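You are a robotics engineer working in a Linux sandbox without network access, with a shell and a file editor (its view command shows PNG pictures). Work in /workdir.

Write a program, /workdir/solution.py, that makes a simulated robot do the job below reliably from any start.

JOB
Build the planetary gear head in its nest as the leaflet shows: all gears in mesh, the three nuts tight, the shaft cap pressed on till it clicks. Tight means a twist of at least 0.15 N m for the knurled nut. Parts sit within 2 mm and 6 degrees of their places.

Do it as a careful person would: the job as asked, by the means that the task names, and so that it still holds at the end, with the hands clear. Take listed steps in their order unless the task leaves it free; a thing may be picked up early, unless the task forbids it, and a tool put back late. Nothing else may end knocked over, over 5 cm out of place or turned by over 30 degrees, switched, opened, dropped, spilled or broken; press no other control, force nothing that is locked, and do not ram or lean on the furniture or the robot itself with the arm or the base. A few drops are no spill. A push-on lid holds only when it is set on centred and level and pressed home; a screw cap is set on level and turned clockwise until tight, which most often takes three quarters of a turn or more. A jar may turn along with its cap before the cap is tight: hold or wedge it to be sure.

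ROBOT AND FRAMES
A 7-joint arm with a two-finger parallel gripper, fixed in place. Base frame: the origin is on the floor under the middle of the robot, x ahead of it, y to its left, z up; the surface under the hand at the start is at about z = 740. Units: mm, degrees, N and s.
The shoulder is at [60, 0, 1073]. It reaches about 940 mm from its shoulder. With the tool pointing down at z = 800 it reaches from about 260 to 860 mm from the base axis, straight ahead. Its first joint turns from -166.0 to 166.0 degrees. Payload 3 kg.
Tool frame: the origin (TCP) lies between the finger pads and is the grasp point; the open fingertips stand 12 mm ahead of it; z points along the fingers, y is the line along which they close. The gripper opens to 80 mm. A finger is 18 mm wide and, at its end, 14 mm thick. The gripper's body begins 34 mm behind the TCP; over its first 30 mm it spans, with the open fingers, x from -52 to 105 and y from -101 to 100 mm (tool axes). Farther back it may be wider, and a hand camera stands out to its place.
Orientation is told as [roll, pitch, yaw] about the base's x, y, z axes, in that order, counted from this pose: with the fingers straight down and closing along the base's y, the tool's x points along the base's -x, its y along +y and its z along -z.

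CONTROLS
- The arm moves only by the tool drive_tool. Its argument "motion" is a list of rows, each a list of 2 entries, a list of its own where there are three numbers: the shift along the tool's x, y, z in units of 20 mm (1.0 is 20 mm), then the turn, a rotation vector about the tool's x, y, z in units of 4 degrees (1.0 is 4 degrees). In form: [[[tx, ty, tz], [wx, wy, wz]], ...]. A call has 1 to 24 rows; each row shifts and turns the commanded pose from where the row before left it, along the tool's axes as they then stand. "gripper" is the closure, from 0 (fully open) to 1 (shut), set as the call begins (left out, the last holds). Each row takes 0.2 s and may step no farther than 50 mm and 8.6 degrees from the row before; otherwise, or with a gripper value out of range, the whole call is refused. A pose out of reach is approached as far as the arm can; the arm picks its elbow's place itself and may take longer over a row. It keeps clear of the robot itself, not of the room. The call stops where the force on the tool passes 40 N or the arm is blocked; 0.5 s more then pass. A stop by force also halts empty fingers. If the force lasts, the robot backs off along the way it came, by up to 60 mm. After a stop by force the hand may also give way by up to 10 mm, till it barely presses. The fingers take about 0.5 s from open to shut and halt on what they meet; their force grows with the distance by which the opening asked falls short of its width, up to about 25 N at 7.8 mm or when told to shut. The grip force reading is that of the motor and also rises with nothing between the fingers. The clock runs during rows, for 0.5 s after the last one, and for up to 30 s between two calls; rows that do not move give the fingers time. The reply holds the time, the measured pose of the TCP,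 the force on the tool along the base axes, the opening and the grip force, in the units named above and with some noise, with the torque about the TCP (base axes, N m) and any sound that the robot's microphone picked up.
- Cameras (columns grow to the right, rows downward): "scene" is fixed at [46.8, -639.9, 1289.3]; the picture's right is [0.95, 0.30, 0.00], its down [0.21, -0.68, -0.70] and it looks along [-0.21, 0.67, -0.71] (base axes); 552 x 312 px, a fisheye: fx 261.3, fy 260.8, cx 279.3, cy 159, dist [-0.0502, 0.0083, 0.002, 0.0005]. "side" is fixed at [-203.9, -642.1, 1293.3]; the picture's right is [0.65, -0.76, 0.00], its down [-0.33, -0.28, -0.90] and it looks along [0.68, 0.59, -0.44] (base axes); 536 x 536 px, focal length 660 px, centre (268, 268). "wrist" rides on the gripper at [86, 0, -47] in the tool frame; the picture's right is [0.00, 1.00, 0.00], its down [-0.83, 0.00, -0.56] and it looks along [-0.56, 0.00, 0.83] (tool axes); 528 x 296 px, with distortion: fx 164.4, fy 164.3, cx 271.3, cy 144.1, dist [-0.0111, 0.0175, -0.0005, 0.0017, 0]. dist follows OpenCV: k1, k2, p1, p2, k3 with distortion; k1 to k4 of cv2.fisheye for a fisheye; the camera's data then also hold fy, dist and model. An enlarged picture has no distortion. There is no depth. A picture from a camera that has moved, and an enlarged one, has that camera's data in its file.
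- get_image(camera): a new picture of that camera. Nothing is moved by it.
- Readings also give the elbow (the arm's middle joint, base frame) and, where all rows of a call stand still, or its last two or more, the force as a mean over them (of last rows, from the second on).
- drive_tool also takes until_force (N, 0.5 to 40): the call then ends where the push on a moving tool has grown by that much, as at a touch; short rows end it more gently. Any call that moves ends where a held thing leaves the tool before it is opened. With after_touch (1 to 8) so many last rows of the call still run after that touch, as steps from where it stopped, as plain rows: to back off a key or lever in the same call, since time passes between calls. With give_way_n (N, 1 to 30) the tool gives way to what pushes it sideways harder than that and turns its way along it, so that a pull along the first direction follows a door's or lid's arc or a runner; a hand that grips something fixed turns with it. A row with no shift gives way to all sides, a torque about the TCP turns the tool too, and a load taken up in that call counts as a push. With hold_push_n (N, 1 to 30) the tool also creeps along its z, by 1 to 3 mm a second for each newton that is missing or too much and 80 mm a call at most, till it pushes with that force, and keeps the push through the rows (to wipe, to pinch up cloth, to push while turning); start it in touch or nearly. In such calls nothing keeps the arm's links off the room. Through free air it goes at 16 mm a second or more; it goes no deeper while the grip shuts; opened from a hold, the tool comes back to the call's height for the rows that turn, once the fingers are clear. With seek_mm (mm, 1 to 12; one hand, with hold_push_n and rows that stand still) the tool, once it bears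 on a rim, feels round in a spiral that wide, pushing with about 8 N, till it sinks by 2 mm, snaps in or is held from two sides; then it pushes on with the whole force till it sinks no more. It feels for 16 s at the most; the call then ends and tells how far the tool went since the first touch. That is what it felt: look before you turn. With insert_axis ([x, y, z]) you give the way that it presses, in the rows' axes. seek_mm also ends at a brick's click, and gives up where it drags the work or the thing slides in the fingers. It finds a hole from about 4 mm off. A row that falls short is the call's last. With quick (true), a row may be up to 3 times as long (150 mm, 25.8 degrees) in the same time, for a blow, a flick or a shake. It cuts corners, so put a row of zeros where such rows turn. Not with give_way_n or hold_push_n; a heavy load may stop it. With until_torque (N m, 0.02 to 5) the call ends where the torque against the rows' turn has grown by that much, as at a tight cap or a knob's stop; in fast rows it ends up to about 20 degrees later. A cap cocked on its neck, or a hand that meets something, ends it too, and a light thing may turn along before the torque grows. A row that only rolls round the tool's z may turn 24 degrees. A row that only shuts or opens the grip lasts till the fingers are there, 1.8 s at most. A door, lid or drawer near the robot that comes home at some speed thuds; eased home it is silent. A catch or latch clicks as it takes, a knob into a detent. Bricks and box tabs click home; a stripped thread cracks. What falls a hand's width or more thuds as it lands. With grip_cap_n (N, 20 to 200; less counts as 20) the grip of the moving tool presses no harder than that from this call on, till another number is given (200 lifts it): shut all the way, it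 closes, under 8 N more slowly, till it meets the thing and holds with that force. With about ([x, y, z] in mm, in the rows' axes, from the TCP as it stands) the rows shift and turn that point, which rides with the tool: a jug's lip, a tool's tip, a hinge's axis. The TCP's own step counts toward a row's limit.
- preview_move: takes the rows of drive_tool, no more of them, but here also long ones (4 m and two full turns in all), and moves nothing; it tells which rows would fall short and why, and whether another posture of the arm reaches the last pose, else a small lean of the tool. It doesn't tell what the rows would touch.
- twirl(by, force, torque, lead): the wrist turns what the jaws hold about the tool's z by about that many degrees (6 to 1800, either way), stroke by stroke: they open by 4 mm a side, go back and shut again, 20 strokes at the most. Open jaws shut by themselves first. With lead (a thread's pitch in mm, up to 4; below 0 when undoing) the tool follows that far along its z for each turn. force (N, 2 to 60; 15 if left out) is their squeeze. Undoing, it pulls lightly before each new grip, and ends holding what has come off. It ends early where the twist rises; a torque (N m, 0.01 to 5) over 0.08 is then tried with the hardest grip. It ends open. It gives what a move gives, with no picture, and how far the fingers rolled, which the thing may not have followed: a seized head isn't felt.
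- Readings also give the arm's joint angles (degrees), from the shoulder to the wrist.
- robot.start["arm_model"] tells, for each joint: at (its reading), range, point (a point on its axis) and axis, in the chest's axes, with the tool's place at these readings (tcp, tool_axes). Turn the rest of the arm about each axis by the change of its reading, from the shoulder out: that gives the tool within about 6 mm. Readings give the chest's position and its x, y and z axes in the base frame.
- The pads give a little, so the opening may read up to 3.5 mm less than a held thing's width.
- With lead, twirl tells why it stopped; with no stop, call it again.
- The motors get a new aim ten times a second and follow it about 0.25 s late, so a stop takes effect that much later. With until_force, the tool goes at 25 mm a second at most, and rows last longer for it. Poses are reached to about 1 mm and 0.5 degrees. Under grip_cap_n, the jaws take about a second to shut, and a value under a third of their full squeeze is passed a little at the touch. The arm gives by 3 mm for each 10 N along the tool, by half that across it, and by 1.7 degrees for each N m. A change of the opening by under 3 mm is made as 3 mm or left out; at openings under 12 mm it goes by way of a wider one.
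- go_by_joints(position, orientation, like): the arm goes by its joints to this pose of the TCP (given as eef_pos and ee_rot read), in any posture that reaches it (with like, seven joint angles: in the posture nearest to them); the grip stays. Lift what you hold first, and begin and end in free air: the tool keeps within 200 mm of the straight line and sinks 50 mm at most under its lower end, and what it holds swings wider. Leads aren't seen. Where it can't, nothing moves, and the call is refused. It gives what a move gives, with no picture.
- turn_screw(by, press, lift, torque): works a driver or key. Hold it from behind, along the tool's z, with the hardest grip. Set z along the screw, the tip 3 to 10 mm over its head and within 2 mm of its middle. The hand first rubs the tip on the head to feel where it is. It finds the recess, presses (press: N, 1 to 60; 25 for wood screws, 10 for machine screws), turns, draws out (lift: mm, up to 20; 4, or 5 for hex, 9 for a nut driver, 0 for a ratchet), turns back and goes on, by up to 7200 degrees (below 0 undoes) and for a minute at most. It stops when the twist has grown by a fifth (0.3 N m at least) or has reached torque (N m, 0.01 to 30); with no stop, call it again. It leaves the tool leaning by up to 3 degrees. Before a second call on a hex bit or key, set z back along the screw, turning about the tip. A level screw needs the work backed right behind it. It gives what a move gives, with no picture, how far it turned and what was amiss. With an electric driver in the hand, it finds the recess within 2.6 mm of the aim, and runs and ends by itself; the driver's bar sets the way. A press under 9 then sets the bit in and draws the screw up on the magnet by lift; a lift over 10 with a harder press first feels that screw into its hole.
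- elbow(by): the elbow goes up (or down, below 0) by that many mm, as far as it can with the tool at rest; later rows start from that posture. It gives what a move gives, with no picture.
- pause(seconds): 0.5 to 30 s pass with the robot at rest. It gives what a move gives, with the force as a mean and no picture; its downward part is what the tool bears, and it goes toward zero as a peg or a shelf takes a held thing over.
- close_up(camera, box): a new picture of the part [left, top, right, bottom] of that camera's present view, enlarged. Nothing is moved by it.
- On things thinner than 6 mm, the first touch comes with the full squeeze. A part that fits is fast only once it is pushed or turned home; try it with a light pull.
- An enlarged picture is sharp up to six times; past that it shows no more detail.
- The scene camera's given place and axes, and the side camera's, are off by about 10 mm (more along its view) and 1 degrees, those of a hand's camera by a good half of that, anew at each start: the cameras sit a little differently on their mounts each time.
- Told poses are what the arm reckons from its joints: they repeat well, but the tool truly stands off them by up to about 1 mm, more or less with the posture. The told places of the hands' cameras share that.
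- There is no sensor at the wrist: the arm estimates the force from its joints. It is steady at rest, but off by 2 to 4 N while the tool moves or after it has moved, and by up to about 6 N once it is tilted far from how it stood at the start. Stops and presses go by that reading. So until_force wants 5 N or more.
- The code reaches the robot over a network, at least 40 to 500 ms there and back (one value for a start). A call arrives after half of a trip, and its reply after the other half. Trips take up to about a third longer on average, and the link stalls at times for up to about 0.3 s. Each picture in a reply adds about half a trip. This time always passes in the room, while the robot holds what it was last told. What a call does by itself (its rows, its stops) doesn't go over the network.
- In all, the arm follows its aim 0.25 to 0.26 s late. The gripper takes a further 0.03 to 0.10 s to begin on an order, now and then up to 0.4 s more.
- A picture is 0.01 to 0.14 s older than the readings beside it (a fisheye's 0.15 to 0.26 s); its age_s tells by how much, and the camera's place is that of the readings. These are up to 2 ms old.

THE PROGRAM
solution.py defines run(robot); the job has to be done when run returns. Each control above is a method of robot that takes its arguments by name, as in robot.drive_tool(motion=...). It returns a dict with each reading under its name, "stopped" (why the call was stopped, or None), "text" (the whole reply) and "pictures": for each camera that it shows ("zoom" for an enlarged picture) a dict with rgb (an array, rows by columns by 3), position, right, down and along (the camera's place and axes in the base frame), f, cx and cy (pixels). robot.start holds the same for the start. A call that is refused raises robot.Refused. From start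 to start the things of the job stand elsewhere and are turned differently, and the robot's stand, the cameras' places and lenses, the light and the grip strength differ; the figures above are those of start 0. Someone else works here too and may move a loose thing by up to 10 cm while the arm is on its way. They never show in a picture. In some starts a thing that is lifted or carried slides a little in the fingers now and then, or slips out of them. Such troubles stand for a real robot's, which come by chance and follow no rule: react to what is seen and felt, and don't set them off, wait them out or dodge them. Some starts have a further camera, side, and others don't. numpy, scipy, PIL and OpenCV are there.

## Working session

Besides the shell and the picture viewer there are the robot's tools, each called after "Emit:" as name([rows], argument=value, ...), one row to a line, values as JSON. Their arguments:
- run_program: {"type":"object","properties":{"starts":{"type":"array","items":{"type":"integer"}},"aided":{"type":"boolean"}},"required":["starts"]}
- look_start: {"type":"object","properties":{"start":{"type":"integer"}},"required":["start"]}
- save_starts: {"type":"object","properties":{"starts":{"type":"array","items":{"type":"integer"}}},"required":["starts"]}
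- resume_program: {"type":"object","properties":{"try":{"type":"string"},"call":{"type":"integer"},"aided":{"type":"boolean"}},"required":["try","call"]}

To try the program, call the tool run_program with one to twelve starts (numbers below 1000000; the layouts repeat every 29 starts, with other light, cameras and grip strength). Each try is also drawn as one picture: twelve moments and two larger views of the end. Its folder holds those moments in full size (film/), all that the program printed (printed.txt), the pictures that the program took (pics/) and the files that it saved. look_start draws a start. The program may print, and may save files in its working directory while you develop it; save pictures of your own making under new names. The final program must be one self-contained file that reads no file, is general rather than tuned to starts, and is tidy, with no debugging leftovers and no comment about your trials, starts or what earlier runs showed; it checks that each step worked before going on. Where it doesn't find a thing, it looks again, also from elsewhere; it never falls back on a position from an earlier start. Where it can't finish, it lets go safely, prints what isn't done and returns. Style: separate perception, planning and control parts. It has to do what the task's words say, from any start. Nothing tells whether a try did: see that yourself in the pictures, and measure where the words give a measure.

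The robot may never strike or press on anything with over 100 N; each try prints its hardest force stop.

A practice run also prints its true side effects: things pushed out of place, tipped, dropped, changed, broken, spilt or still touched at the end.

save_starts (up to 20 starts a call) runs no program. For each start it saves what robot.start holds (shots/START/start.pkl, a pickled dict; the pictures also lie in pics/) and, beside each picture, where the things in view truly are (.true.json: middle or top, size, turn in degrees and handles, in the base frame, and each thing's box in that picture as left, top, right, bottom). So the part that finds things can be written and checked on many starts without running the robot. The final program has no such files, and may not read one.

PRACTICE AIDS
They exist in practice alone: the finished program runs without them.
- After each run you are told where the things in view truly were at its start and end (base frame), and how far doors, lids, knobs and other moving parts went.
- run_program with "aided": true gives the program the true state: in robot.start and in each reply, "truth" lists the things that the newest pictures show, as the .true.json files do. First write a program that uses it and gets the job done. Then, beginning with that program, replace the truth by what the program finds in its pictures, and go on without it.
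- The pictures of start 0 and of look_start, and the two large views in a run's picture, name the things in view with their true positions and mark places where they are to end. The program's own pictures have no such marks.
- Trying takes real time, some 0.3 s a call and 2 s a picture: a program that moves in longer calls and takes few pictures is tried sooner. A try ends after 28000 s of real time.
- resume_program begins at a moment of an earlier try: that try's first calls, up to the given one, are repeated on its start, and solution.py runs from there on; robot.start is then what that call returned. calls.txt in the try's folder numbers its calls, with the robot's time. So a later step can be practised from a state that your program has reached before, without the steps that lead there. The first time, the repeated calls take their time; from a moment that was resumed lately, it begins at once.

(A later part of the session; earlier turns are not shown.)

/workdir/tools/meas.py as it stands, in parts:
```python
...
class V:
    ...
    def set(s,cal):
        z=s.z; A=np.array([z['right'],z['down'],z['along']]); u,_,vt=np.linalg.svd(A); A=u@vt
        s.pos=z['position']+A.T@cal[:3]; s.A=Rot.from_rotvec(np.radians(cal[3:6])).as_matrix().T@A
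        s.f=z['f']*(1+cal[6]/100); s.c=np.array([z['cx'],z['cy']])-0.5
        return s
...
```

```bash
mkdir -p /workdir/src; cd /workdir/src
cat > 00_head.py <<'E'
"""Builds the planetary gear head in its nest, in the order of the leaflet.

The file has five parts: geometry, the shapes of the parts, perception, planning and control;
the job at its end ties them together. Units are mm, degrees and N. Poses are 4 x 4 matrices.
"""
from dataclasses import dataclass, field

import cv2
import numpy as np
from scipy import ndimage
from scipy.optimize import least_squares
from scipy.spatial.transform import Rotation


class Trouble(Exception):
    """A step did not work out; the text says what is amiss."""


# ======================================================================================
# Geometry
# ======================================================================================

TOOL_DOWN = np.diag([-1.0, 1.0, -1.0])
UP = np.array([0.0, 0.0, 1.0])


def rotation(vector):
    """The matrix of a rotation vector in degrees."""
    return cv2.Rodrigues(np.radians(np.asarray(vector, float)))[0]


def rotation_vector(matrix):
    return Rotation.from_matrix(matrix).as_rotvec(degrees=True)


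def pose(position=(0, 0, 0), axes=np.eye(3)):
    result = np.eye(4)
    result[:3, :3], result[:3, 3] = axes, position
    return result


def upright(position, yaw=0.0):
    return pose(position, rotation([0, 0, yaw]))


def tool_pose(position, heading, lean=0.0):
    """The tool with its camera looking along `heading`, the fingers leaning that way by `lean`."""
    return pose(position, rotation([0, 0, heading]) @ rotation([0, -lean, 0]) @ TOOL_DOWN)


def inverse(frame):
    return pose(-frame[:3, :3].T @ frame[:3, 3], frame[:3, :3].T)


def transform(frame, points):
    return np.asarray(points, float) @ frame[:3, :3].T + frame[:3, 3]


def shifted(frame, shift):
    return pose(frame[:3, 3] + shift, frame[:3, :3])


def raised(frame, height):
    return shifted(frame, height * UP)


def bearing_of(vector):
    return float(np.degrees(np.arctan2(vector[1], vector[0])))


def direction(angle):
    """The level unit vectors at these angles from the x axis."""
    angle = np.radians(angle)
    return np.stack([np.cos(angle), np.sin(angle), np.zeros_like(angle)], -1)


def yaw_of(frame):
    return bearing_of(frame[:3, 0])


def heading_of(tool):
    return bearing_of(tool[:3, 1]) - 90


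def tilt_of(frame):
    """The angle between a frame's z axis and the upward vertical."""
    return float(np.degrees(np.arccos(np.clip(frame[2, 2], -1, 1))))


def wrap(angle, period=360.0):
    return (angle + period / 2) % period - period / 2


def level_distance(a, b):
    return float(np.hypot(a[0] - b[0], a[1] - b[1]))


def unit(vectors):
    return vectors / np.maximum(np.linalg.norm(vectors, axis=-1, keepdims=True), 1e-9)

E
cat > 10_shapes.py <<'E'

# ======================================================================================
# The shapes of the parts (each in its own frame: z along its axis, zero at its foot)
# ======================================================================================

STUD_CIRCLE, STUD_TOP = 44.5, 72.5
PIN_CIRCLE = 20.25
NEST_TOP = 34.0
PLANET_TEETH, SUN_TEETH, RING_TEETH = 15, 12, 42


@dataclass
class Shape:
    name: str
    rims: list                                  # circular edges: x, y, z, radius
    solids: list                                # tubes: x, y, bottom, top, bore radius, radius
    shafts: list = field(default_factory=list)  # cylinders seen in outline: x, y, bottom, top, radius
    lines: list = field(default_factory=list)   # straight edges: two points each
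    period: float = 0.0                         # it looks the same after this turn; 0 if round

    @property
    def radius(self):
        return max(np.hypot(s[0], s[1]) + s[5] for s in self.solids)

    @property
    def height(self):
        return max(s[3] for s in self.solids)


def centred(*rows):
    return [(0.0, 0.0, *row) for row in rows]


def around(circle, *rows, count=3, phase=0.0):
    """The rows repeated at even steps round a circle."""
    places = circle * direction(phase + np.arange(count) * 360 / count)
    return [(x, y, *row) for x, y, _ in places for row in rows]


def tooth_lines(count, edges, phase=0.0):
    """Edges, given as pairs of (radius, sideways, z), repeated for every tooth."""
    return [tuple(rotation([0, 0, phase + k * 360 / count]) @ np.array(end) for end in edge)
            for k in range(count) for edge in edges]


def nest_shape():
    pins = [dict(phase=side * 13.8) for side in (-1, 1)]
    corners = [np.array([x, y, 5.0]) for x, y in ((67, 67), (-67, 67), (-67, -67), (67, -67))]
    return Shape(
        "nest",
        rims=(around(83.44, (6.9, 4.0), count=4, phase=45) + centred((33.0, 56.0), (32.6, 6.3))
              + [rim for pin in pins for rim in around(45.77, (39.4, 3.0), **pin)]),
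        solids=(centred((6, NEST_TOP, 6.3, 56), (0, 6, 0, 67))
                + around(72, (0, 6, 0, 23), count=4, phase=45)
                + [solid for pin in pins for solid in around(45.77, (34, 39.4, 0, 3), **pin)]),
        period=360)


def flange_shape(name, studs):
    lug_rims = [(7.7, 7.5)] + ([(STUD_TOP, 1.5)] if studs else [(8.0, 4.3), (7.0, 3.1)])
    return Shape(
        name,
        rims=(centred((7.7, 38), (0.5, 38), (18, 19.5), (18, 17.2), (17, 16.2), (1, 7.5), (8, 16.2))
              + around(STUD_CIRCLE, *lug_rims)),
        solids=(centred((0, 8, 7.5, 38), (8, 17.6, 16.2, 20))
                + around(STUD_CIRCLE, (0, 8, 0 if studs else 3.1, 7.5))
                + (around(STUD_CIRCLE, (8, STUD_TOP, 0, 3)) if studs else [])),
        shafts=around(STUD_CIRCLE, (12, 68, 2.9)) if studs else [],
        period=120)


def ring_shape(name, height):
    return Shape(
        name,
        rims=(centred((height - 0.3, 38), (0.5, 38), (height, 33.4))
              + around(STUD_CIRCLE, (height - 0.3, 7.5), (height, 4.3), (height - 1, 3.1))),
        solids=centred((0, height, 33.4, 38), (0, height - 2, 31, 34)) + around(STUD_CIRCLE, (0, height, 3.1, 7.5)),
        period=120)


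def carrier_shape(name, plate, foot_radius, shaft):
    return Shape(
        name,
        rims=(centred((plate - 0.3, 27.5), (plate - 4.7, 27.5))
              + around(PIN_CIRCLE, (plate + 11.7, 1.8), (plate + 10.5, 2.95))),
        solids=(centred((plate - 5, plate, 0, 27.5), (0, plate - 5, 0, foot_radius))
                + around(PIN_CIRCLE, (plate, plate + 10.5, 0, 2.95), (plate, plate + 11.7, 0, 1.8))),
        shafts=around(PIN_CIRCLE, (plate + 1, plate + 10, 2.95)) + (centred((1, plate - 6, 6)) if shaft else []),
        period=120)


def planet_shape(name):
    return Shape(
        name,
        rims=centred((12, 9.35), (12, 3.9), (11.2, 3.05), (0.8, 3.05)),
        solids=centred((0, 11.2, 3.05, 9.35), (11.2, 12, 3.9, 9.35), (2, 10, 9, 11.5)),
        period=360 / PLANET_TEETH)


NEST = nest_shape()
OUTPUT_FLANGE = flange_shape("output flange", studs=True)
INPUT_FLANGE = flange_shape("input flange", studs=False)
TALL_RING = ring_shape("tall ring gear", 31.0)
SHORT_RING = ring_shape("short ring gear", 19.0)
OUTPUT_CARRIER = carrier_shape("output carrier", 52.3, 6.0, shaft=True)
STAGE_CARRIER = carrier_shape("stage carrier", 17.6, 10.5, shaft=False)
STEEL_PLANET = planet_shape("steel planet gear")
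NYLON_PLANET = planet_shape("nylon planet gear")
BEARING = Shape("bearing",
                rims=centred((9.8, 13.05), (9.8, 8.2), (9.1, 16), (9.1, 6), (0.9, 6), (0.9, 16)),
                solids=centred((0, 9.1, 6, 16), (9.1, 9.8, 7, 15)))
PINION = Shape("input pinion",
               rims=centred((47, 4.8), (45.8, 6), (12, 6)),
               solids=centred((0, 11, 0, 10.5), (11, 45.8, 0, 6), (45.8, 47, 0, 4.8)),
               shafts=centred((13, 45, 6)))
NUT = Shape("knurled nut",
            rims=centred((16, 9.25), (15.8, 3.1)),
            solids=centred((0, 6, 3, 6.5), (6, 15, 3, 10), (15, 16, 3.1, 9.25)),
            shafts=centred((7.5, 14.5, 9.9)))
CAP = Shape("shaft cap",
            rims=centred((15, 7), (14, 8), (0.3, 8)),
            solids=centred((0, 14, 0, 8), (14, 15, 0, 7)),
            shafts=centred((1, 13.5, 8)))
HOLDER = Shape("holder",
               rims=centred((50, 14), (50, 7.5), (49, 6.4)),
               solids=centred((0, 50, 6.4, 14), (0, 6, 0, 38)),
               shafts=centred((8, 49, 14)))

E
cat > 20_view.py <<'E'

# ======================================================================================
# Perception: pictures, and the fitting of shapes to their edges
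# ======================================================================================

FINGERTIP = 12.0


def hand_boxes(opening):
    """The hand as boxes in the tool frame: x, y and z ranges."""
    inner = opening / 2
    fingers = [((-9.5, 9.5), (inner, inner + 14), (-10, FINGERTIP)),
               ((-10.5, 10.5), (inner + 7, inner + 20), (-20, -8)),
               ((-11, 11), (inner + 10, inner + 27), (-34, -18))]
    mirrored = [(x, (-y[1], -y[0]), z) for x, y, z in fingers]
    return fingers + mirrored + [((-19, 19), (-102, 102), (-50, -34)),
                                 ((-24, 24), (-104, 104), (-75, -50)),
                                 ((-32, 32), (-104, 104), (-130, -75)),
                                 ((-53, -24), (-22, 22), (-110, -56)),
                                 ((66, 108), (-17, 17), (-80, -34)),
                                 ((24, 90), (-8, 8), (-115, -62))]


class View:
    """A picture of the wrist camera. `mount` corrects the told camera: a shift and a turn."""

    def __init__(self, picture, tool, opening, mount):
        self.rgb = picture["rgb"]
        self.tool, self.opening = tool, opening
        self.focal = np.array([picture["f"], picture.get("fy", picture["f"])])
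        self.centre = np.array([picture["cx"], picture["cy"]]) - 0.5
        self.lens = picture.get("dist")
        left, _, right = np.linalg.svd(np.array([picture[k] for k in ("right", "down", "along")]).T)
        self.told = pose(picture["position"], left @ right)
        self.tone = cv2.GaussianBlur(np.sqrt(self.rgb.astype(np.float32) * 255 + 1000), (0, 0), 0.8)
        self.set_mount(mount)

    def set_mount(self, mount):
        self.camera = self.told @ pose(mount[:3], rotation(mount[3:]))
        self.eye = self.camera[:3, 3]

    def project(self, points):
        local = (points - self.eye) @ self.camera[:3, :3]
        flat = local[..., :2] / np.maximum(local[..., 2:], 1.0)
        if self.lens is not None:
            square = np.minimum((flat ** 2).sum(-1, keepdims=True), 4.0)
            flat = flat * (1 + self.lens[0] * square + self.lens[1] * square ** 2)
        return self.centre + self.focal * flat

    def scale_at(self, point):
        """Pixels per mm at that point."""
        return self.focal[0] / np.linalg.norm(point - self.eye)

    def contains(self, pixels, margin=1):
        height, width = self.rgb.shape[:2]
        return np.all((pixels >= margin) & (pixels <= np.array([width, height]) - 1 - margin), -1)

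    def sample(self, image, pixels):
        grid = pixels.reshape(-1, pixels.shape[-2], 2).astype(np.float32)
        values = cv2.remap(image, grid, None, cv2.INTER_LINEAR, borderMode=cv2.BORDER_REPLICATE)
        return values.reshape(pixels.shape[:-1] + image.shape[2:])

    def behind_fingers(self, points, margin=0.6):
        to_tool = inverse(self.tool)
        eye = transform(to_tool, self.eye)
        ray = transform(to_tool, points) - eye
        ray = np.where(np.abs(ray) < 1e-6, 1e-6, ray)
        hidden = np.zeros(points.shape[:-1], bool)
        for box in hand_boxes(self.opening)[:7]:
            low, high = np.array(box).T + [[-margin], [margin]]
            first, second = (low - eye) / ray, (high - eye) / ray
            enters, leaves = np.minimum(first, second).max(-1), np.maximum(first, second).min(-1)
            hidden |= (enters < leaves) & (enters < 1) & (leaves > 0)
        return hidden

    def shows(self, points):
        return self.contains(self.project(points)) & ~self.behind_fingers(points)


RAY_STEPS = np.concatenate([np.arange(0.4, 4, 0.4), np.arange(4, 20, 1.2), np.arange(20, 110, 3.0)])


def behind_solids(solids, points, eye, slack=0.35):
    """Which points the solids hide from the eye; all in the solids' frame."""
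    rays = points[:, None] + unit(eye - points)[:, None] * RAY_STEPS[:, None]
    hidden = np.zeros(len(points), bool)
    for x, y, bottom, top, bore, radius in solids:
        out = np.hypot(rays[..., 0] - x, rays[..., 1] - y)
        inside = (rays[..., 2] > bottom + slack) & (rays[..., 2] < top - slack) & (out < radius - slack)
        hidden |= (inside & (out > bore + slack if bore else True)).any(1)
    return hidden


def outline(shape, frame, view, blockers=()):
    """Points on the edges of the shape that the view can see, and the edges' directions there."""
    eye = transform(inverse(frame), view.eye)
    points, tangents = [], []
    for x, y, z, radius in shape.rims:
        count = int(np.clip(8 + 3.2 * radius, 14, 96))
        angles = (np.arange(count) + 0.5) * 360 / count
        points.append([x, y, z] + radius * direction(angles))
        tangents.append(direction(angles + 90))
    lines = list(shape.lines)
    for x, y, bottom, top, radius in shape.shafts:
        towards = np.array([eye[0] - x, eye[1] - y])
        if np.linalg.norm(towards) > 2 * radius:
            spread = np.degrees(np.arccos(radius / np.linalg.norm(towards)))
            for side in (-1, 1):
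                foot = [x, y, 0] + radius * direction(bearing_of(towards) + side * spread)
                lines.append((foot + bottom * UP, foot + top * UP))
    for start, end in lines:
        count = int(np.clip(np.linalg.norm(end - start) / 1.2, 2, 16))
        points.append(start + ((np.arange(count) + 0.5) / count)[:, None] * (end - start))
        tangents.append(np.tile(unit(end - start), (count, 1)))
    points, tangents = np.concatenate(points), np.concatenate(tangents)
    world = transform(frame, points)
    keep = view.shows(world) & ~behind_solids(shape.solids, points, eye)
    for other in blockers:
        to_other = inverse(other.frame)
        keep &= ~behind_solids(other.shape.solids, transform(to_other, world), transform(to_other, view.eye))
    return points[keep], tangents[keep]


def edge_normals(view, frame, points, tangents):
    """Where the points lie in the picture, and the directions across their edges."""
    pixels = view.project(transform(frame, points))
    along = unit(view.project(transform(frame, points + 0.1 * tangents)) - pixels)
    return pixels, along[..., ::-1] * [1, -1]


def find_edges(view, pixels, normals, reach):
    """The offset along each normal of the best edge within reach, and that edge's strength."""
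    steps = np.arange(-reach - 1.5, reach + 1.51, 0.5)
    profile = view.sample(view.tone, pixels[:, None] + steps[:, None] * normals[:, None])
    slope, steps = np.linalg.norm(profile[:, 2:] - profile[:, :-2], axis=-1), steps[1:-1]
    before, middle, after = slope[:, :-2], slope[:, 1:-1], slope[:, 2:]
    peaks = (middle >= before) & (middle > after)
    merit = np.sqrt(middle) * peaks * np.exp(-0.5 * (steps[1:-1] / reach) ** 2)
    best = (np.arange(len(pixels)), merit.argmax(1))
    curve = np.minimum(before[best] - 2 * middle[best] + after[best], -1e-6)
    offset = steps[1:-1][best[1]] + 0.25 * (before[best] - after[best]) / curve
    found = merit[best] > 0
    return np.where(found, offset, 0), middle[best] * found


def edge_weight(strength):
    return np.clip((strength - 2.0) / 8.0, 0, 1)


def edge_field(view, blur):
    """For each pixel, how clearly an edge passes near it and how that edge runs."""
    slope_x, slope_y = (cv2.Sobel(view.tone, cv2.CV_32F, *order, scale=1 / 8) for order in ((1, 0), (0, 1)))
    xx, yy, xy = (slope_x ** 2).sum(2), (slope_y ** 2).sum(2), (slope_x * slope_y).sum(2)
    field_ = np.dstack([xx - yy, 2 * xy]) / (xx + yy + 30.0)[..., None]
    return cv2.GaussianBlur(field_, (0, 0), blur)


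def search(shape, guesses, view, shifts, blur_mm, blockers=()):
    """Tries every guessed pose at every shift. Gives (score, pose) for each guess, best first."""
    edges = edge_field(view, max(0.6, blur_mm * view.scale_at(guesses[0][:3, 3])))
    results = []
    for guess in guesses:
        points, tangents = outline(shape, guess, view, blockers)
        if len(points) < 12:
            continue
        normals = edge_normals(view, guess, points, tangents)[1]
        wanted = np.stack([normals[:, 0] ** 2 - normals[:, 1] ** 2, 2 * normals.prod(1)], -1)
        pixels = view.project(transform(guess, points) + shifts[:, None])
        scores = ((view.sample(edges, pixels) * wanted).sum(-1) * view.contains(pixels)).mean(1)
        results.append((float(scores.max()), shifted(guess, shifts[scores.argmax()])))
    return sorted(results, key=lambda result: -result[0])


def shift_grid(reach, step, first=(1, 0, 0), second=(0, 1, 0)):
    steps = np.arange(-round(reach / step), round(reach / step) + 1) * step
    a, b = (grid.ravel() for grid in np.meshgrid(steps, steps))
    keep = np.hypot(a, b) <= reach + step / 2
    return a[keep, None] * np.array(first, float) + b[keep, None] * np.array(second, float)


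def match_edges(shape, frame, view, reach_mm, blockers=()):
    """Pairs the shape's visible edge points with edges of the picture."""
    points, tangents = outline(shape, frame, view, blockers)
    if not len(points):
        return points, np.zeros((0, 2)), np.zeros((0, 2)), np.zeros(0)
    pixels, normals = edge_normals(view, frame, points, tangents)
    offset, strength = find_edges(view, pixels, normals, max(1.2, reach_mm * view.scale_at(frame[:3, 3])))
    return points, pixels + offset[:, None] * normals, normals, edge_weight(strength)


def edge_errors(frame, view, match):
    points, targets, normals, _ = match
    return ((view.project(transform(frame, points)) - targets) * normals).sum(1)


def agreement(shape, frame, views, blockers=()):
    """The share of the shape's visible edge points that lie on an edge of the pictures."""
    hits = []
    for view in views:
        match = match_edges(shape, frame, view, 0.3, blockers)
        allowed = max(0.8, 0.22 * view.scale_at(frame[:3, 3]))
        hits.append(match[3] * (np.abs(edge_errors(frame, view, match)) < allowed))
    hits = np.concatenate(hits)
    return float(hits.sum() / max(len(hits), 25))


def refine(shape, frame, views, freedom, axes=np.eye(3), blockers=(), reaches=(1.2, 0.7, 0.4, 0.3, 0.3)):
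    """Moves a pose onto the edges in the views. `freedom` tells how far it is expected to be off:
    three shifts and three turns along `axes`, about the middle of the shape's top."""
    freedom = np.maximum(np.asarray(freedom, float), 1e-6)
    pivot = pose(transform(frame, [0, 0, shape.height]), axes)
    rest = inverse(pivot) @ frame

    def moved(change):
        return pivot @ pose(change[:3], rotation(change[3:])) @ rest

    change = np.zeros(6)
    for reach in reaches:
        matches = [match_edges(shape, moved(change), view, reach, blockers) for view in views]
        weight = np.concatenate([match[3] for match in matches])
        scale = np.concatenate([np.full(len(match[3]), view.scale_at(pivot[:3, 3]))
                                for view, match in zip(views, matches)])
        spread = np.maximum(0.35 * reach, 0.4 / scale)

        def errors(change):
            frame = moved(change)
            return np.concatenate([edge_errors(frame, *pair) for pair in zip(views, matches)]) / scale

        now = errors(change)
        slopes = np.stack([(errors(change + 0.01 * step) - now) / 0.01 for step in np.eye(6)], 1)
        step = np.zeros(6)
        for _ in range(6):
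            trust = weight / (1 + ((now + slopes @ step) / spread) ** 2) / 0.5 ** 2
            step = -np.linalg.solve(slopes.T * trust @ slopes + np.diag(freedom ** -2),
                                    slopes.T @ (trust * now) + change / freedom ** 2)
        change = change + step
    return moved(change)


def calibrate(views, nest, mount):
    """Finds the camera's true mount and the nest's place together, from views of the nest.
    The nest's height is taken as given."""
    def nest_at(values):
        return upright([values[6], values[7], nest[2, 3]], values[8])

    values = np.concatenate([mount, nest[:2, 3], [yaw_of(nest)]])
    spread = 3.0
    for round_ in range(5):
        matches = []
        for view in views:
            view.set_mount(values[:6])
            seen = nest_at(values)
            if round_ < 2:
                seen = search(NEST, [seen], view, shift_grid(14 if round_ == 0 else 4, 1.0), 0.8)[0][1]
                seen = refine(NEST, seen, [view], [3, 3, 6, 1, 1, 2], reaches=(2.5, 2, 1.5, 1, 0.7))
            matches.append(match_edges(NEST, seen, view, 0.8 if round_ < 3 else 0.5))

        def errors(values):
            parts = [values[:3] / 20, values[3:6] / 2]
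            for view, match in zip(views, matches):
                view.set_mount(values[:6])
                parts.append(edge_errors(nest_at(values), view, match) * match[3])
            return np.concatenate(parts)

        values = least_squares(errors, values, loss="soft_l1", f_scale=spread, max_nfev=12).x
        spread = max(0.3, spread / 3)
    for view in views:
        view.set_mount(values[:6])
    return values[:6], nest_at(values)

E
cd ../tools; cat > dev.py <<'E'
import glob, json, pickle, os, sys, time
src=''.join(open(f).read() for f in sorted(glob.glob('/workdir/src/*.py')))
open('/tmp/_all.py','w').write(src)
exec(compile(src,'/tmp/_all.py','exec'))
np.set_printoptions(precision=2,suppress=True,linewidth=170)
def old_view(e,mount=np.zeros(6)):
    return View(e[1],pose(e[2],e[3]),e[5] if len(e)>5 else 80,mount)
def overlay(view,items,sc=1.0,blockers=(),crop=None):
    im=cv2.resize(view.rgb,None,fx=sc,fy=sc,interpolation=cv2.INTER_CUBIC)
    for shape,frame in items:
        p,t=outline(shape,frame,view,blockers)
        for q in view.project(transform(frame,p)):
            q=((q+0.5)*sc-0.5).round().astype(int)
            if 0<=q[0]<im.shape[1]-1 and 0<=q[1]<im.shape[0]-1: im[q[1]:q[1]+(2 if sc>1.4 else 1),q[0]:q[0]+(2 if sc>1.4 else 1)]=(255,0,0)
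    return im
def label(im,text):
    im=np.ascontiguousarray(im); cv2.putText(im,text,(3,13),0,0.45,(0,0,0),3); cv2.putText(im,text,(3,13),0,0.45,(255,255,0),1); return im
def grid(ims,cols,out='/workdir/view/a.png'):
    H=max(i.shape[0] for i in ims); W=max(i.shape[1] for i in ims)
    o=[cv2.copyMakeBorder(i,0,H-i.shape[0],0,W-i.shape[1],0) for i in ims]
    while len(o)%cols: o.append(np.zeros_like(o[0]))
    cv2.imwrite(out,np.vstack([np.hstack(o[i:i+cols]) for i in range(0,len(o),cols)])[...,::-1])
def describe(f): return '[%.2f %.2f %.2f] yaw %.1f tilt %.1f'%(*f[:3,3],yaw_of(f),tilt_of(f))
E
cat > t1.py <<'E'
from dev import *
L7=pickle.load(open('/workdir/runs/007_start0/log.pkl','rb')); L6=pickle.load(open('/workdir/runs/006_start0/log.pkl','rb'))
vs=[old_view(e) for e in L7[:12]]
t=time.time()
r=search(NEST,[upright([460,93,740],y) for y in range(0,360,3)],vs[0],shift_grid(14,2),1.2); print(time.time()-t,[(round(s,3),describe(f)) for s,f in r[:6]])
for sel in (range(12),range(8),[0,3,4,5,6,7]):
    m,n=calibrate([vs[i] for i in sel],r[0][1],np.zeros(6)); print(time.time()-t,m,describe(n),[round(agreement(NEST,n,[vs[i]]),2) for i in sel])
m,n=calibrate(vs,r[0][1],np.zeros(6))
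L={e[0]:old_view(e,m) for e in L6[:28]}; L.update({e[0]+'2':old_view(e,m) for e in L7[:31]})
ims=[]
for nm,sh,p,yaw in (('oflange',OUTPUT_FLANGE,[607,150],-176),('bearing',BEARING,[346,146],0),('ocarrier',OUTPUT_CARRIER,[467,-22],-42),('scarrier',STAGE_CARRIER,[379,-74],-22),
   ('tall',TALL_RING,[484.5,226],85),('short',SHORT_RING,[576,-67],8),('steel',STEEL_PLANET,[382,332],0),('nylon',NYLON_PLANET,[301,-256],0),('pinion',PINION,[450,-201],0),
   ('iflange',INPUT_FLANGE,[598,-286],-148),('nut',NUT,[285,-182],0),('cap',CAP,[504,-220],0),('holder',HOLDER,[580,243],0)):
    V=[L[nm+k] for k in '012' if nm+k in L]; t=time.time()
    s,f=search(sh,[upright([*p,740],yaw)],V[0],shift_grid(8,0.7),0.5)[0]
    f=refine(sh,f,V[:1],[2,2,0,0,0,2 if sh.period==120 else 0]); f1=f
    f=refine(sh,f,V,[2,2,2,0,0,2 if sh.period==120 else 0],reaches=(2,1.5,1,.7,.4,.3,.3))
    print(nm,round(s,2),describe(f1),describe(f),[round(agreement(sh,f,[v]),2) for v in V],round(time.time()-t,2))
    ims+=[label(overlay(v,[(sh,f)],1.5)[:,120:-120],nm) for v in (V[0],V[-1])]
grid(ims[:12],4); grid(ims[12:],4,'/workdir/view/b.png')
E
python3 t1.py
```

```text
0.8430278301239014 [(0.536, '[464.00 97.00 740.00] yaw 0.0 tilt 0.0'), (0.441, '[464.00 97.00 740.00] yaw -120.0 tilt 0.0'), (0.437, '[464.00 97.00 740.00] yaw 120.0 tilt 0.0'), (0.425, '[464.00 97.00 740.00] yaw -90.0 tilt 0.0'), (0.41, '[464.00 97.00 740.00] yaw 90.0 tilt 0.0'), (0.386, '[464.00 97.00 740.00] yaw 180.0 tilt 0.0')]
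2.756892442703247 [ 2.67 -2.17 -2.56 -0.27  0.01  0.12] [461.11 99.10 740.00] yaw -0.1 tilt 0.0 [0.91, 0.93, 0.94, 0.92, 0.92, 0.96, 0.91, 0.92, 0.98, 0.95, 0.94, 0.91]
3.838761329650879 [ 2.88 -2.23 -2.52 -0.28 -0.07  0.24] [461.12 99.10 740.00] yaw -0.2 tilt 0.0 [0.91, 0.94, 0.94, 0.93, 0.92, 0.95, 0.91, 0.92]
4.709808111190796 [ 2.71 -2.15 -2.54 -0.26 -0.01  0.18] [461.11 99.09 740.00] yaw -0.1 tilt 0.0 [0.93, 0.93, 0.92, 0.95, 0.91, 0.92]
oflange 0.61 [607.35 149.91 740.00] yaw -175.5 tilt 0.0 [607.44 149.95 739.91] yaw -175.5 tilt 0.0 [0.69, 0.67, 0.68] 0.23
bearing 0.56 [347.58 145.54 740.00] yaw -0.0 tilt 0.0 [347.66 145.54 739.86] yaw -0.0 tilt 0.0 [0.84, 0.89] 0.06
ocarrier 0.49 [468.31 -23.02 740.00] yaw -42.4 tilt 0.0 [468.29 -23.09 739.79] yaw -42.4 tilt 0.0 [0.63, 0.58, 0.37] 0.13
scarrier 0.59 [379.67 -75.19 740.00] yaw -21.9 tilt 0.0 [379.63 -75.20 739.95] yaw -21.9 tilt 0.0 [0.72, 0.54] 0.1
tall 0.43 [486.18 225.06 740.00] yaw 85.4 tilt 0.0 [486.25 225.05 739.70] yaw 85.3 tilt 0.0 [0.61, 0.64, 0.56] 0.13
short 0.58 [576.96 -68.33 740.00] yaw 7.8 tilt 0.0 [577.00 -68.25 739.87] yaw 7.8 tilt 0.0 [0.7, 0.68, 0.61] 0.13
steel 0.34 [383.55 331.68 740.00] yaw -0.0 tilt 0.0 [383.58 331.73 740.01] yaw -0.0 tilt 0.0 [0.83, 0.72, 0.81] 0.04
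nylon 0.34 [302.02 -256.87 740.00] yaw -0.0 tilt 0.0 [302.06 -256.89 739.89] yaw -0.0 tilt 0.0 [0.74, 0.62] 0.04
pinion 0.52 [450.98 -201.85 740.00] yaw 0.0 tilt 0.0 [450.78 -201.89 740.37] yaw 0.0 tilt 0.0 [0.48, 0.51, 0.45] 0.05
iflange 0.63 [598.84 -286.66 740.00] yaw -147.6 tilt 0.0 [598.86 -286.73 740.03] yaw -147.6 tilt 0.0 [0.63, 0.53, 0.6] 0.17
nut 0.55 [286.01 -182.76 740.00] yaw -0.0 tilt 0.0 [286.02 -182.78 739.82] yaw -0.0 tilt 0.0 [0.78, 0.95] 0.04
cap 0.47 [501.75 -227.38 740.00] yaw 0.0 tilt 0.0 [502.45 -227.13 739.07] yaw -0.0 tilt 0.0 [0.42, 0.25, 0.31] 0.05
holder 0.45 [581.60 243.21 740.00] yaw 0.0 tilt 0.0 [580.91 243.78 742.34] yaw -0.0 tilt 0.0 [0.39, 0.39, 0.26] 0.05
```

View /workdir/view/b.png

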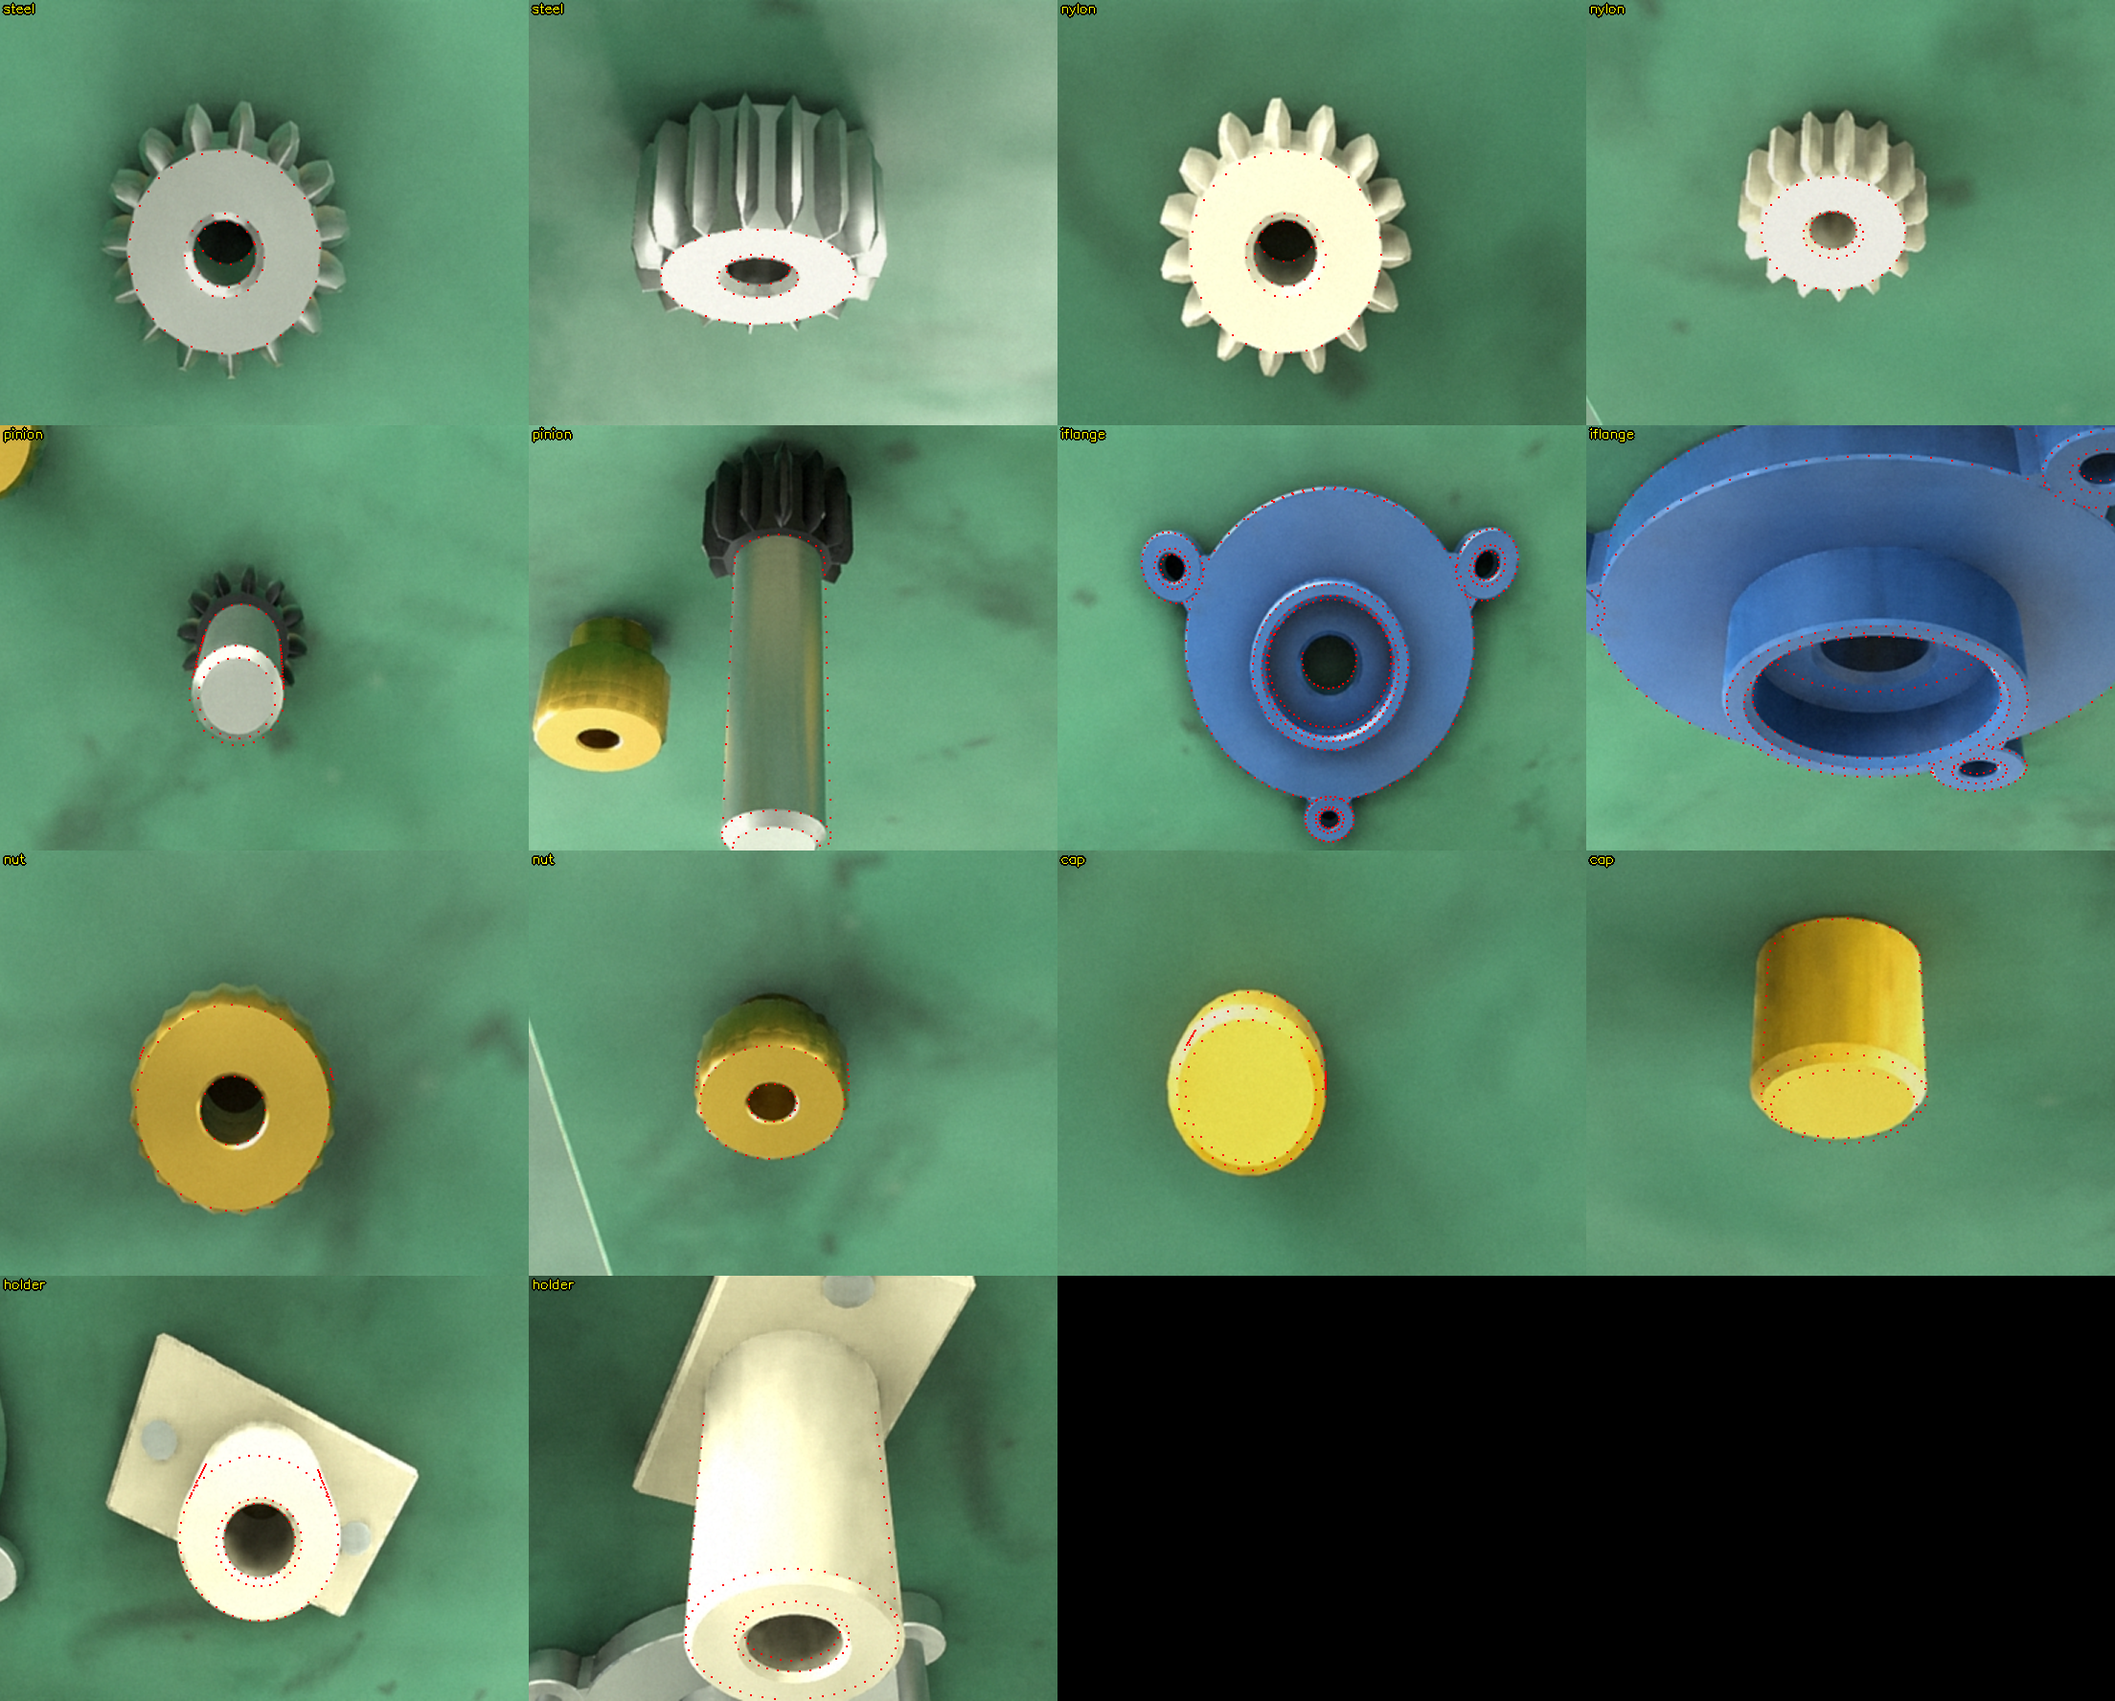

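```bash
cd /workdir; ls; ls src tools runs view | head -100; cat src/00_head.py
```

```text
pics
runs
shots
solution.py
src
start0
tools
view
runs:
002_start1
004_start0
005_start0
006_start0
007_start0
008_start0
009_start0
010_start0

src:
00_head.py
10_shapes.py
20_view.py

tools:
base.py
cal0.py
cal_s0.npy
dev.py
meas.py
mont.py
overview.py
parts0.py
parts1.py
pix.py
reach.py
showlog.py
t1.py
truths.py

view:
a.png
b.png
c.png
wrists0.png
wrists1.png
"""Builds the planetary gear head in its nest, in the order of the leaflet.

The file has five parts: geometry, the shapes of the parts, perception, planning and control;
the job at its end ties them together. Units are mm, degrees and N. Poses are 4 x 4 matrices.
"""
from dataclasses import dataclass, field

import cv2
import numpy as np
from scipy import ndimage
from scipy.optimize import least_squares
from scipy.spatial.transform import Rotation


class Trouble(Exception):
    """A step did not work out; the text says what is amiss."""


# ======================================================================================
# Geometry
# ======================================================================================

TOOL_DOWN = np.diag([-1.0, 1.0, -1.0])
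UP = np.array([0.0, 0.0, 1.0])


def rotation(vector):
    """The matrix of a rotation vector in degrees."""
    return cv2.Rodrigues(np.radians(np.asarray(vector, float)))[0]


def rotation_vector(matrix):
    return Rotation.from_matrix(matrix).as_rotvec(degrees=True)


def pose(position=(0, 0, 0), axes=np.eye(3)):
    result = np.eye(4)
    result[:3, :3], result[:3, 3] = axes, position
    return result


def upright(position, yaw=0.0):
    return pose(position, rotation([0, 0, yaw]))


def tool_pose(position, heading, lean=0.0):
    """The tool with its camera looking along `heading`, the fingers leaning that way by `lean`."""
    return pose(position, rotation([0, 0, heading]) @ rotation([0, -lean, 0]) @ TOOL_DOWN)


def inverse(frame):
    return pose(-frame[:3, :3].T @ frame[:3, 3], frame[:3, :3].T)


def transform(frame, points):
    return np.asarray(points, float) @ frame[:3, :3].T + frame[:3, 3]


def shifted(frame, shift):
    return pose(frame[:3, 3] + shift, frame[:3, :3])


def raised(frame, height):
    return shifted(frame, height * UP)


def bearing_of(vector):
    return float(np.degrees(np.arctan2(vector[1], vector[0])))


def direction(angle):
    """The level unit vectors at these angles from the x axis."""
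    angle = np.radians(angle)
    return np.stack([np.cos(angle), np.sin(angle), np.zeros_like(angle)], -1)


def yaw_of(frame):
    return bearing_of(frame[:3, 0])


def heading_of(tool):
    return bearing_of(tool[:3, 1]) - 90


def tilt_of(frame):
    """The angle between a frame's z axis and the upward vertical."""
    return float(np.degrees(np.arccos(np.clip(frame[2, 2], -1, 1))))


def wrap(angle, period=360.0):
    return (angle + period / 2) % period - period / 2


def level_distance(a, b):
    return float(np.hypot(a[0] - b[0], a[1] - b[1]))


def unit(vectors):
    return vectors / np.maximum(np.linalg.norm(vectors, axis=-1, keepdims=True), 1e-9)
```

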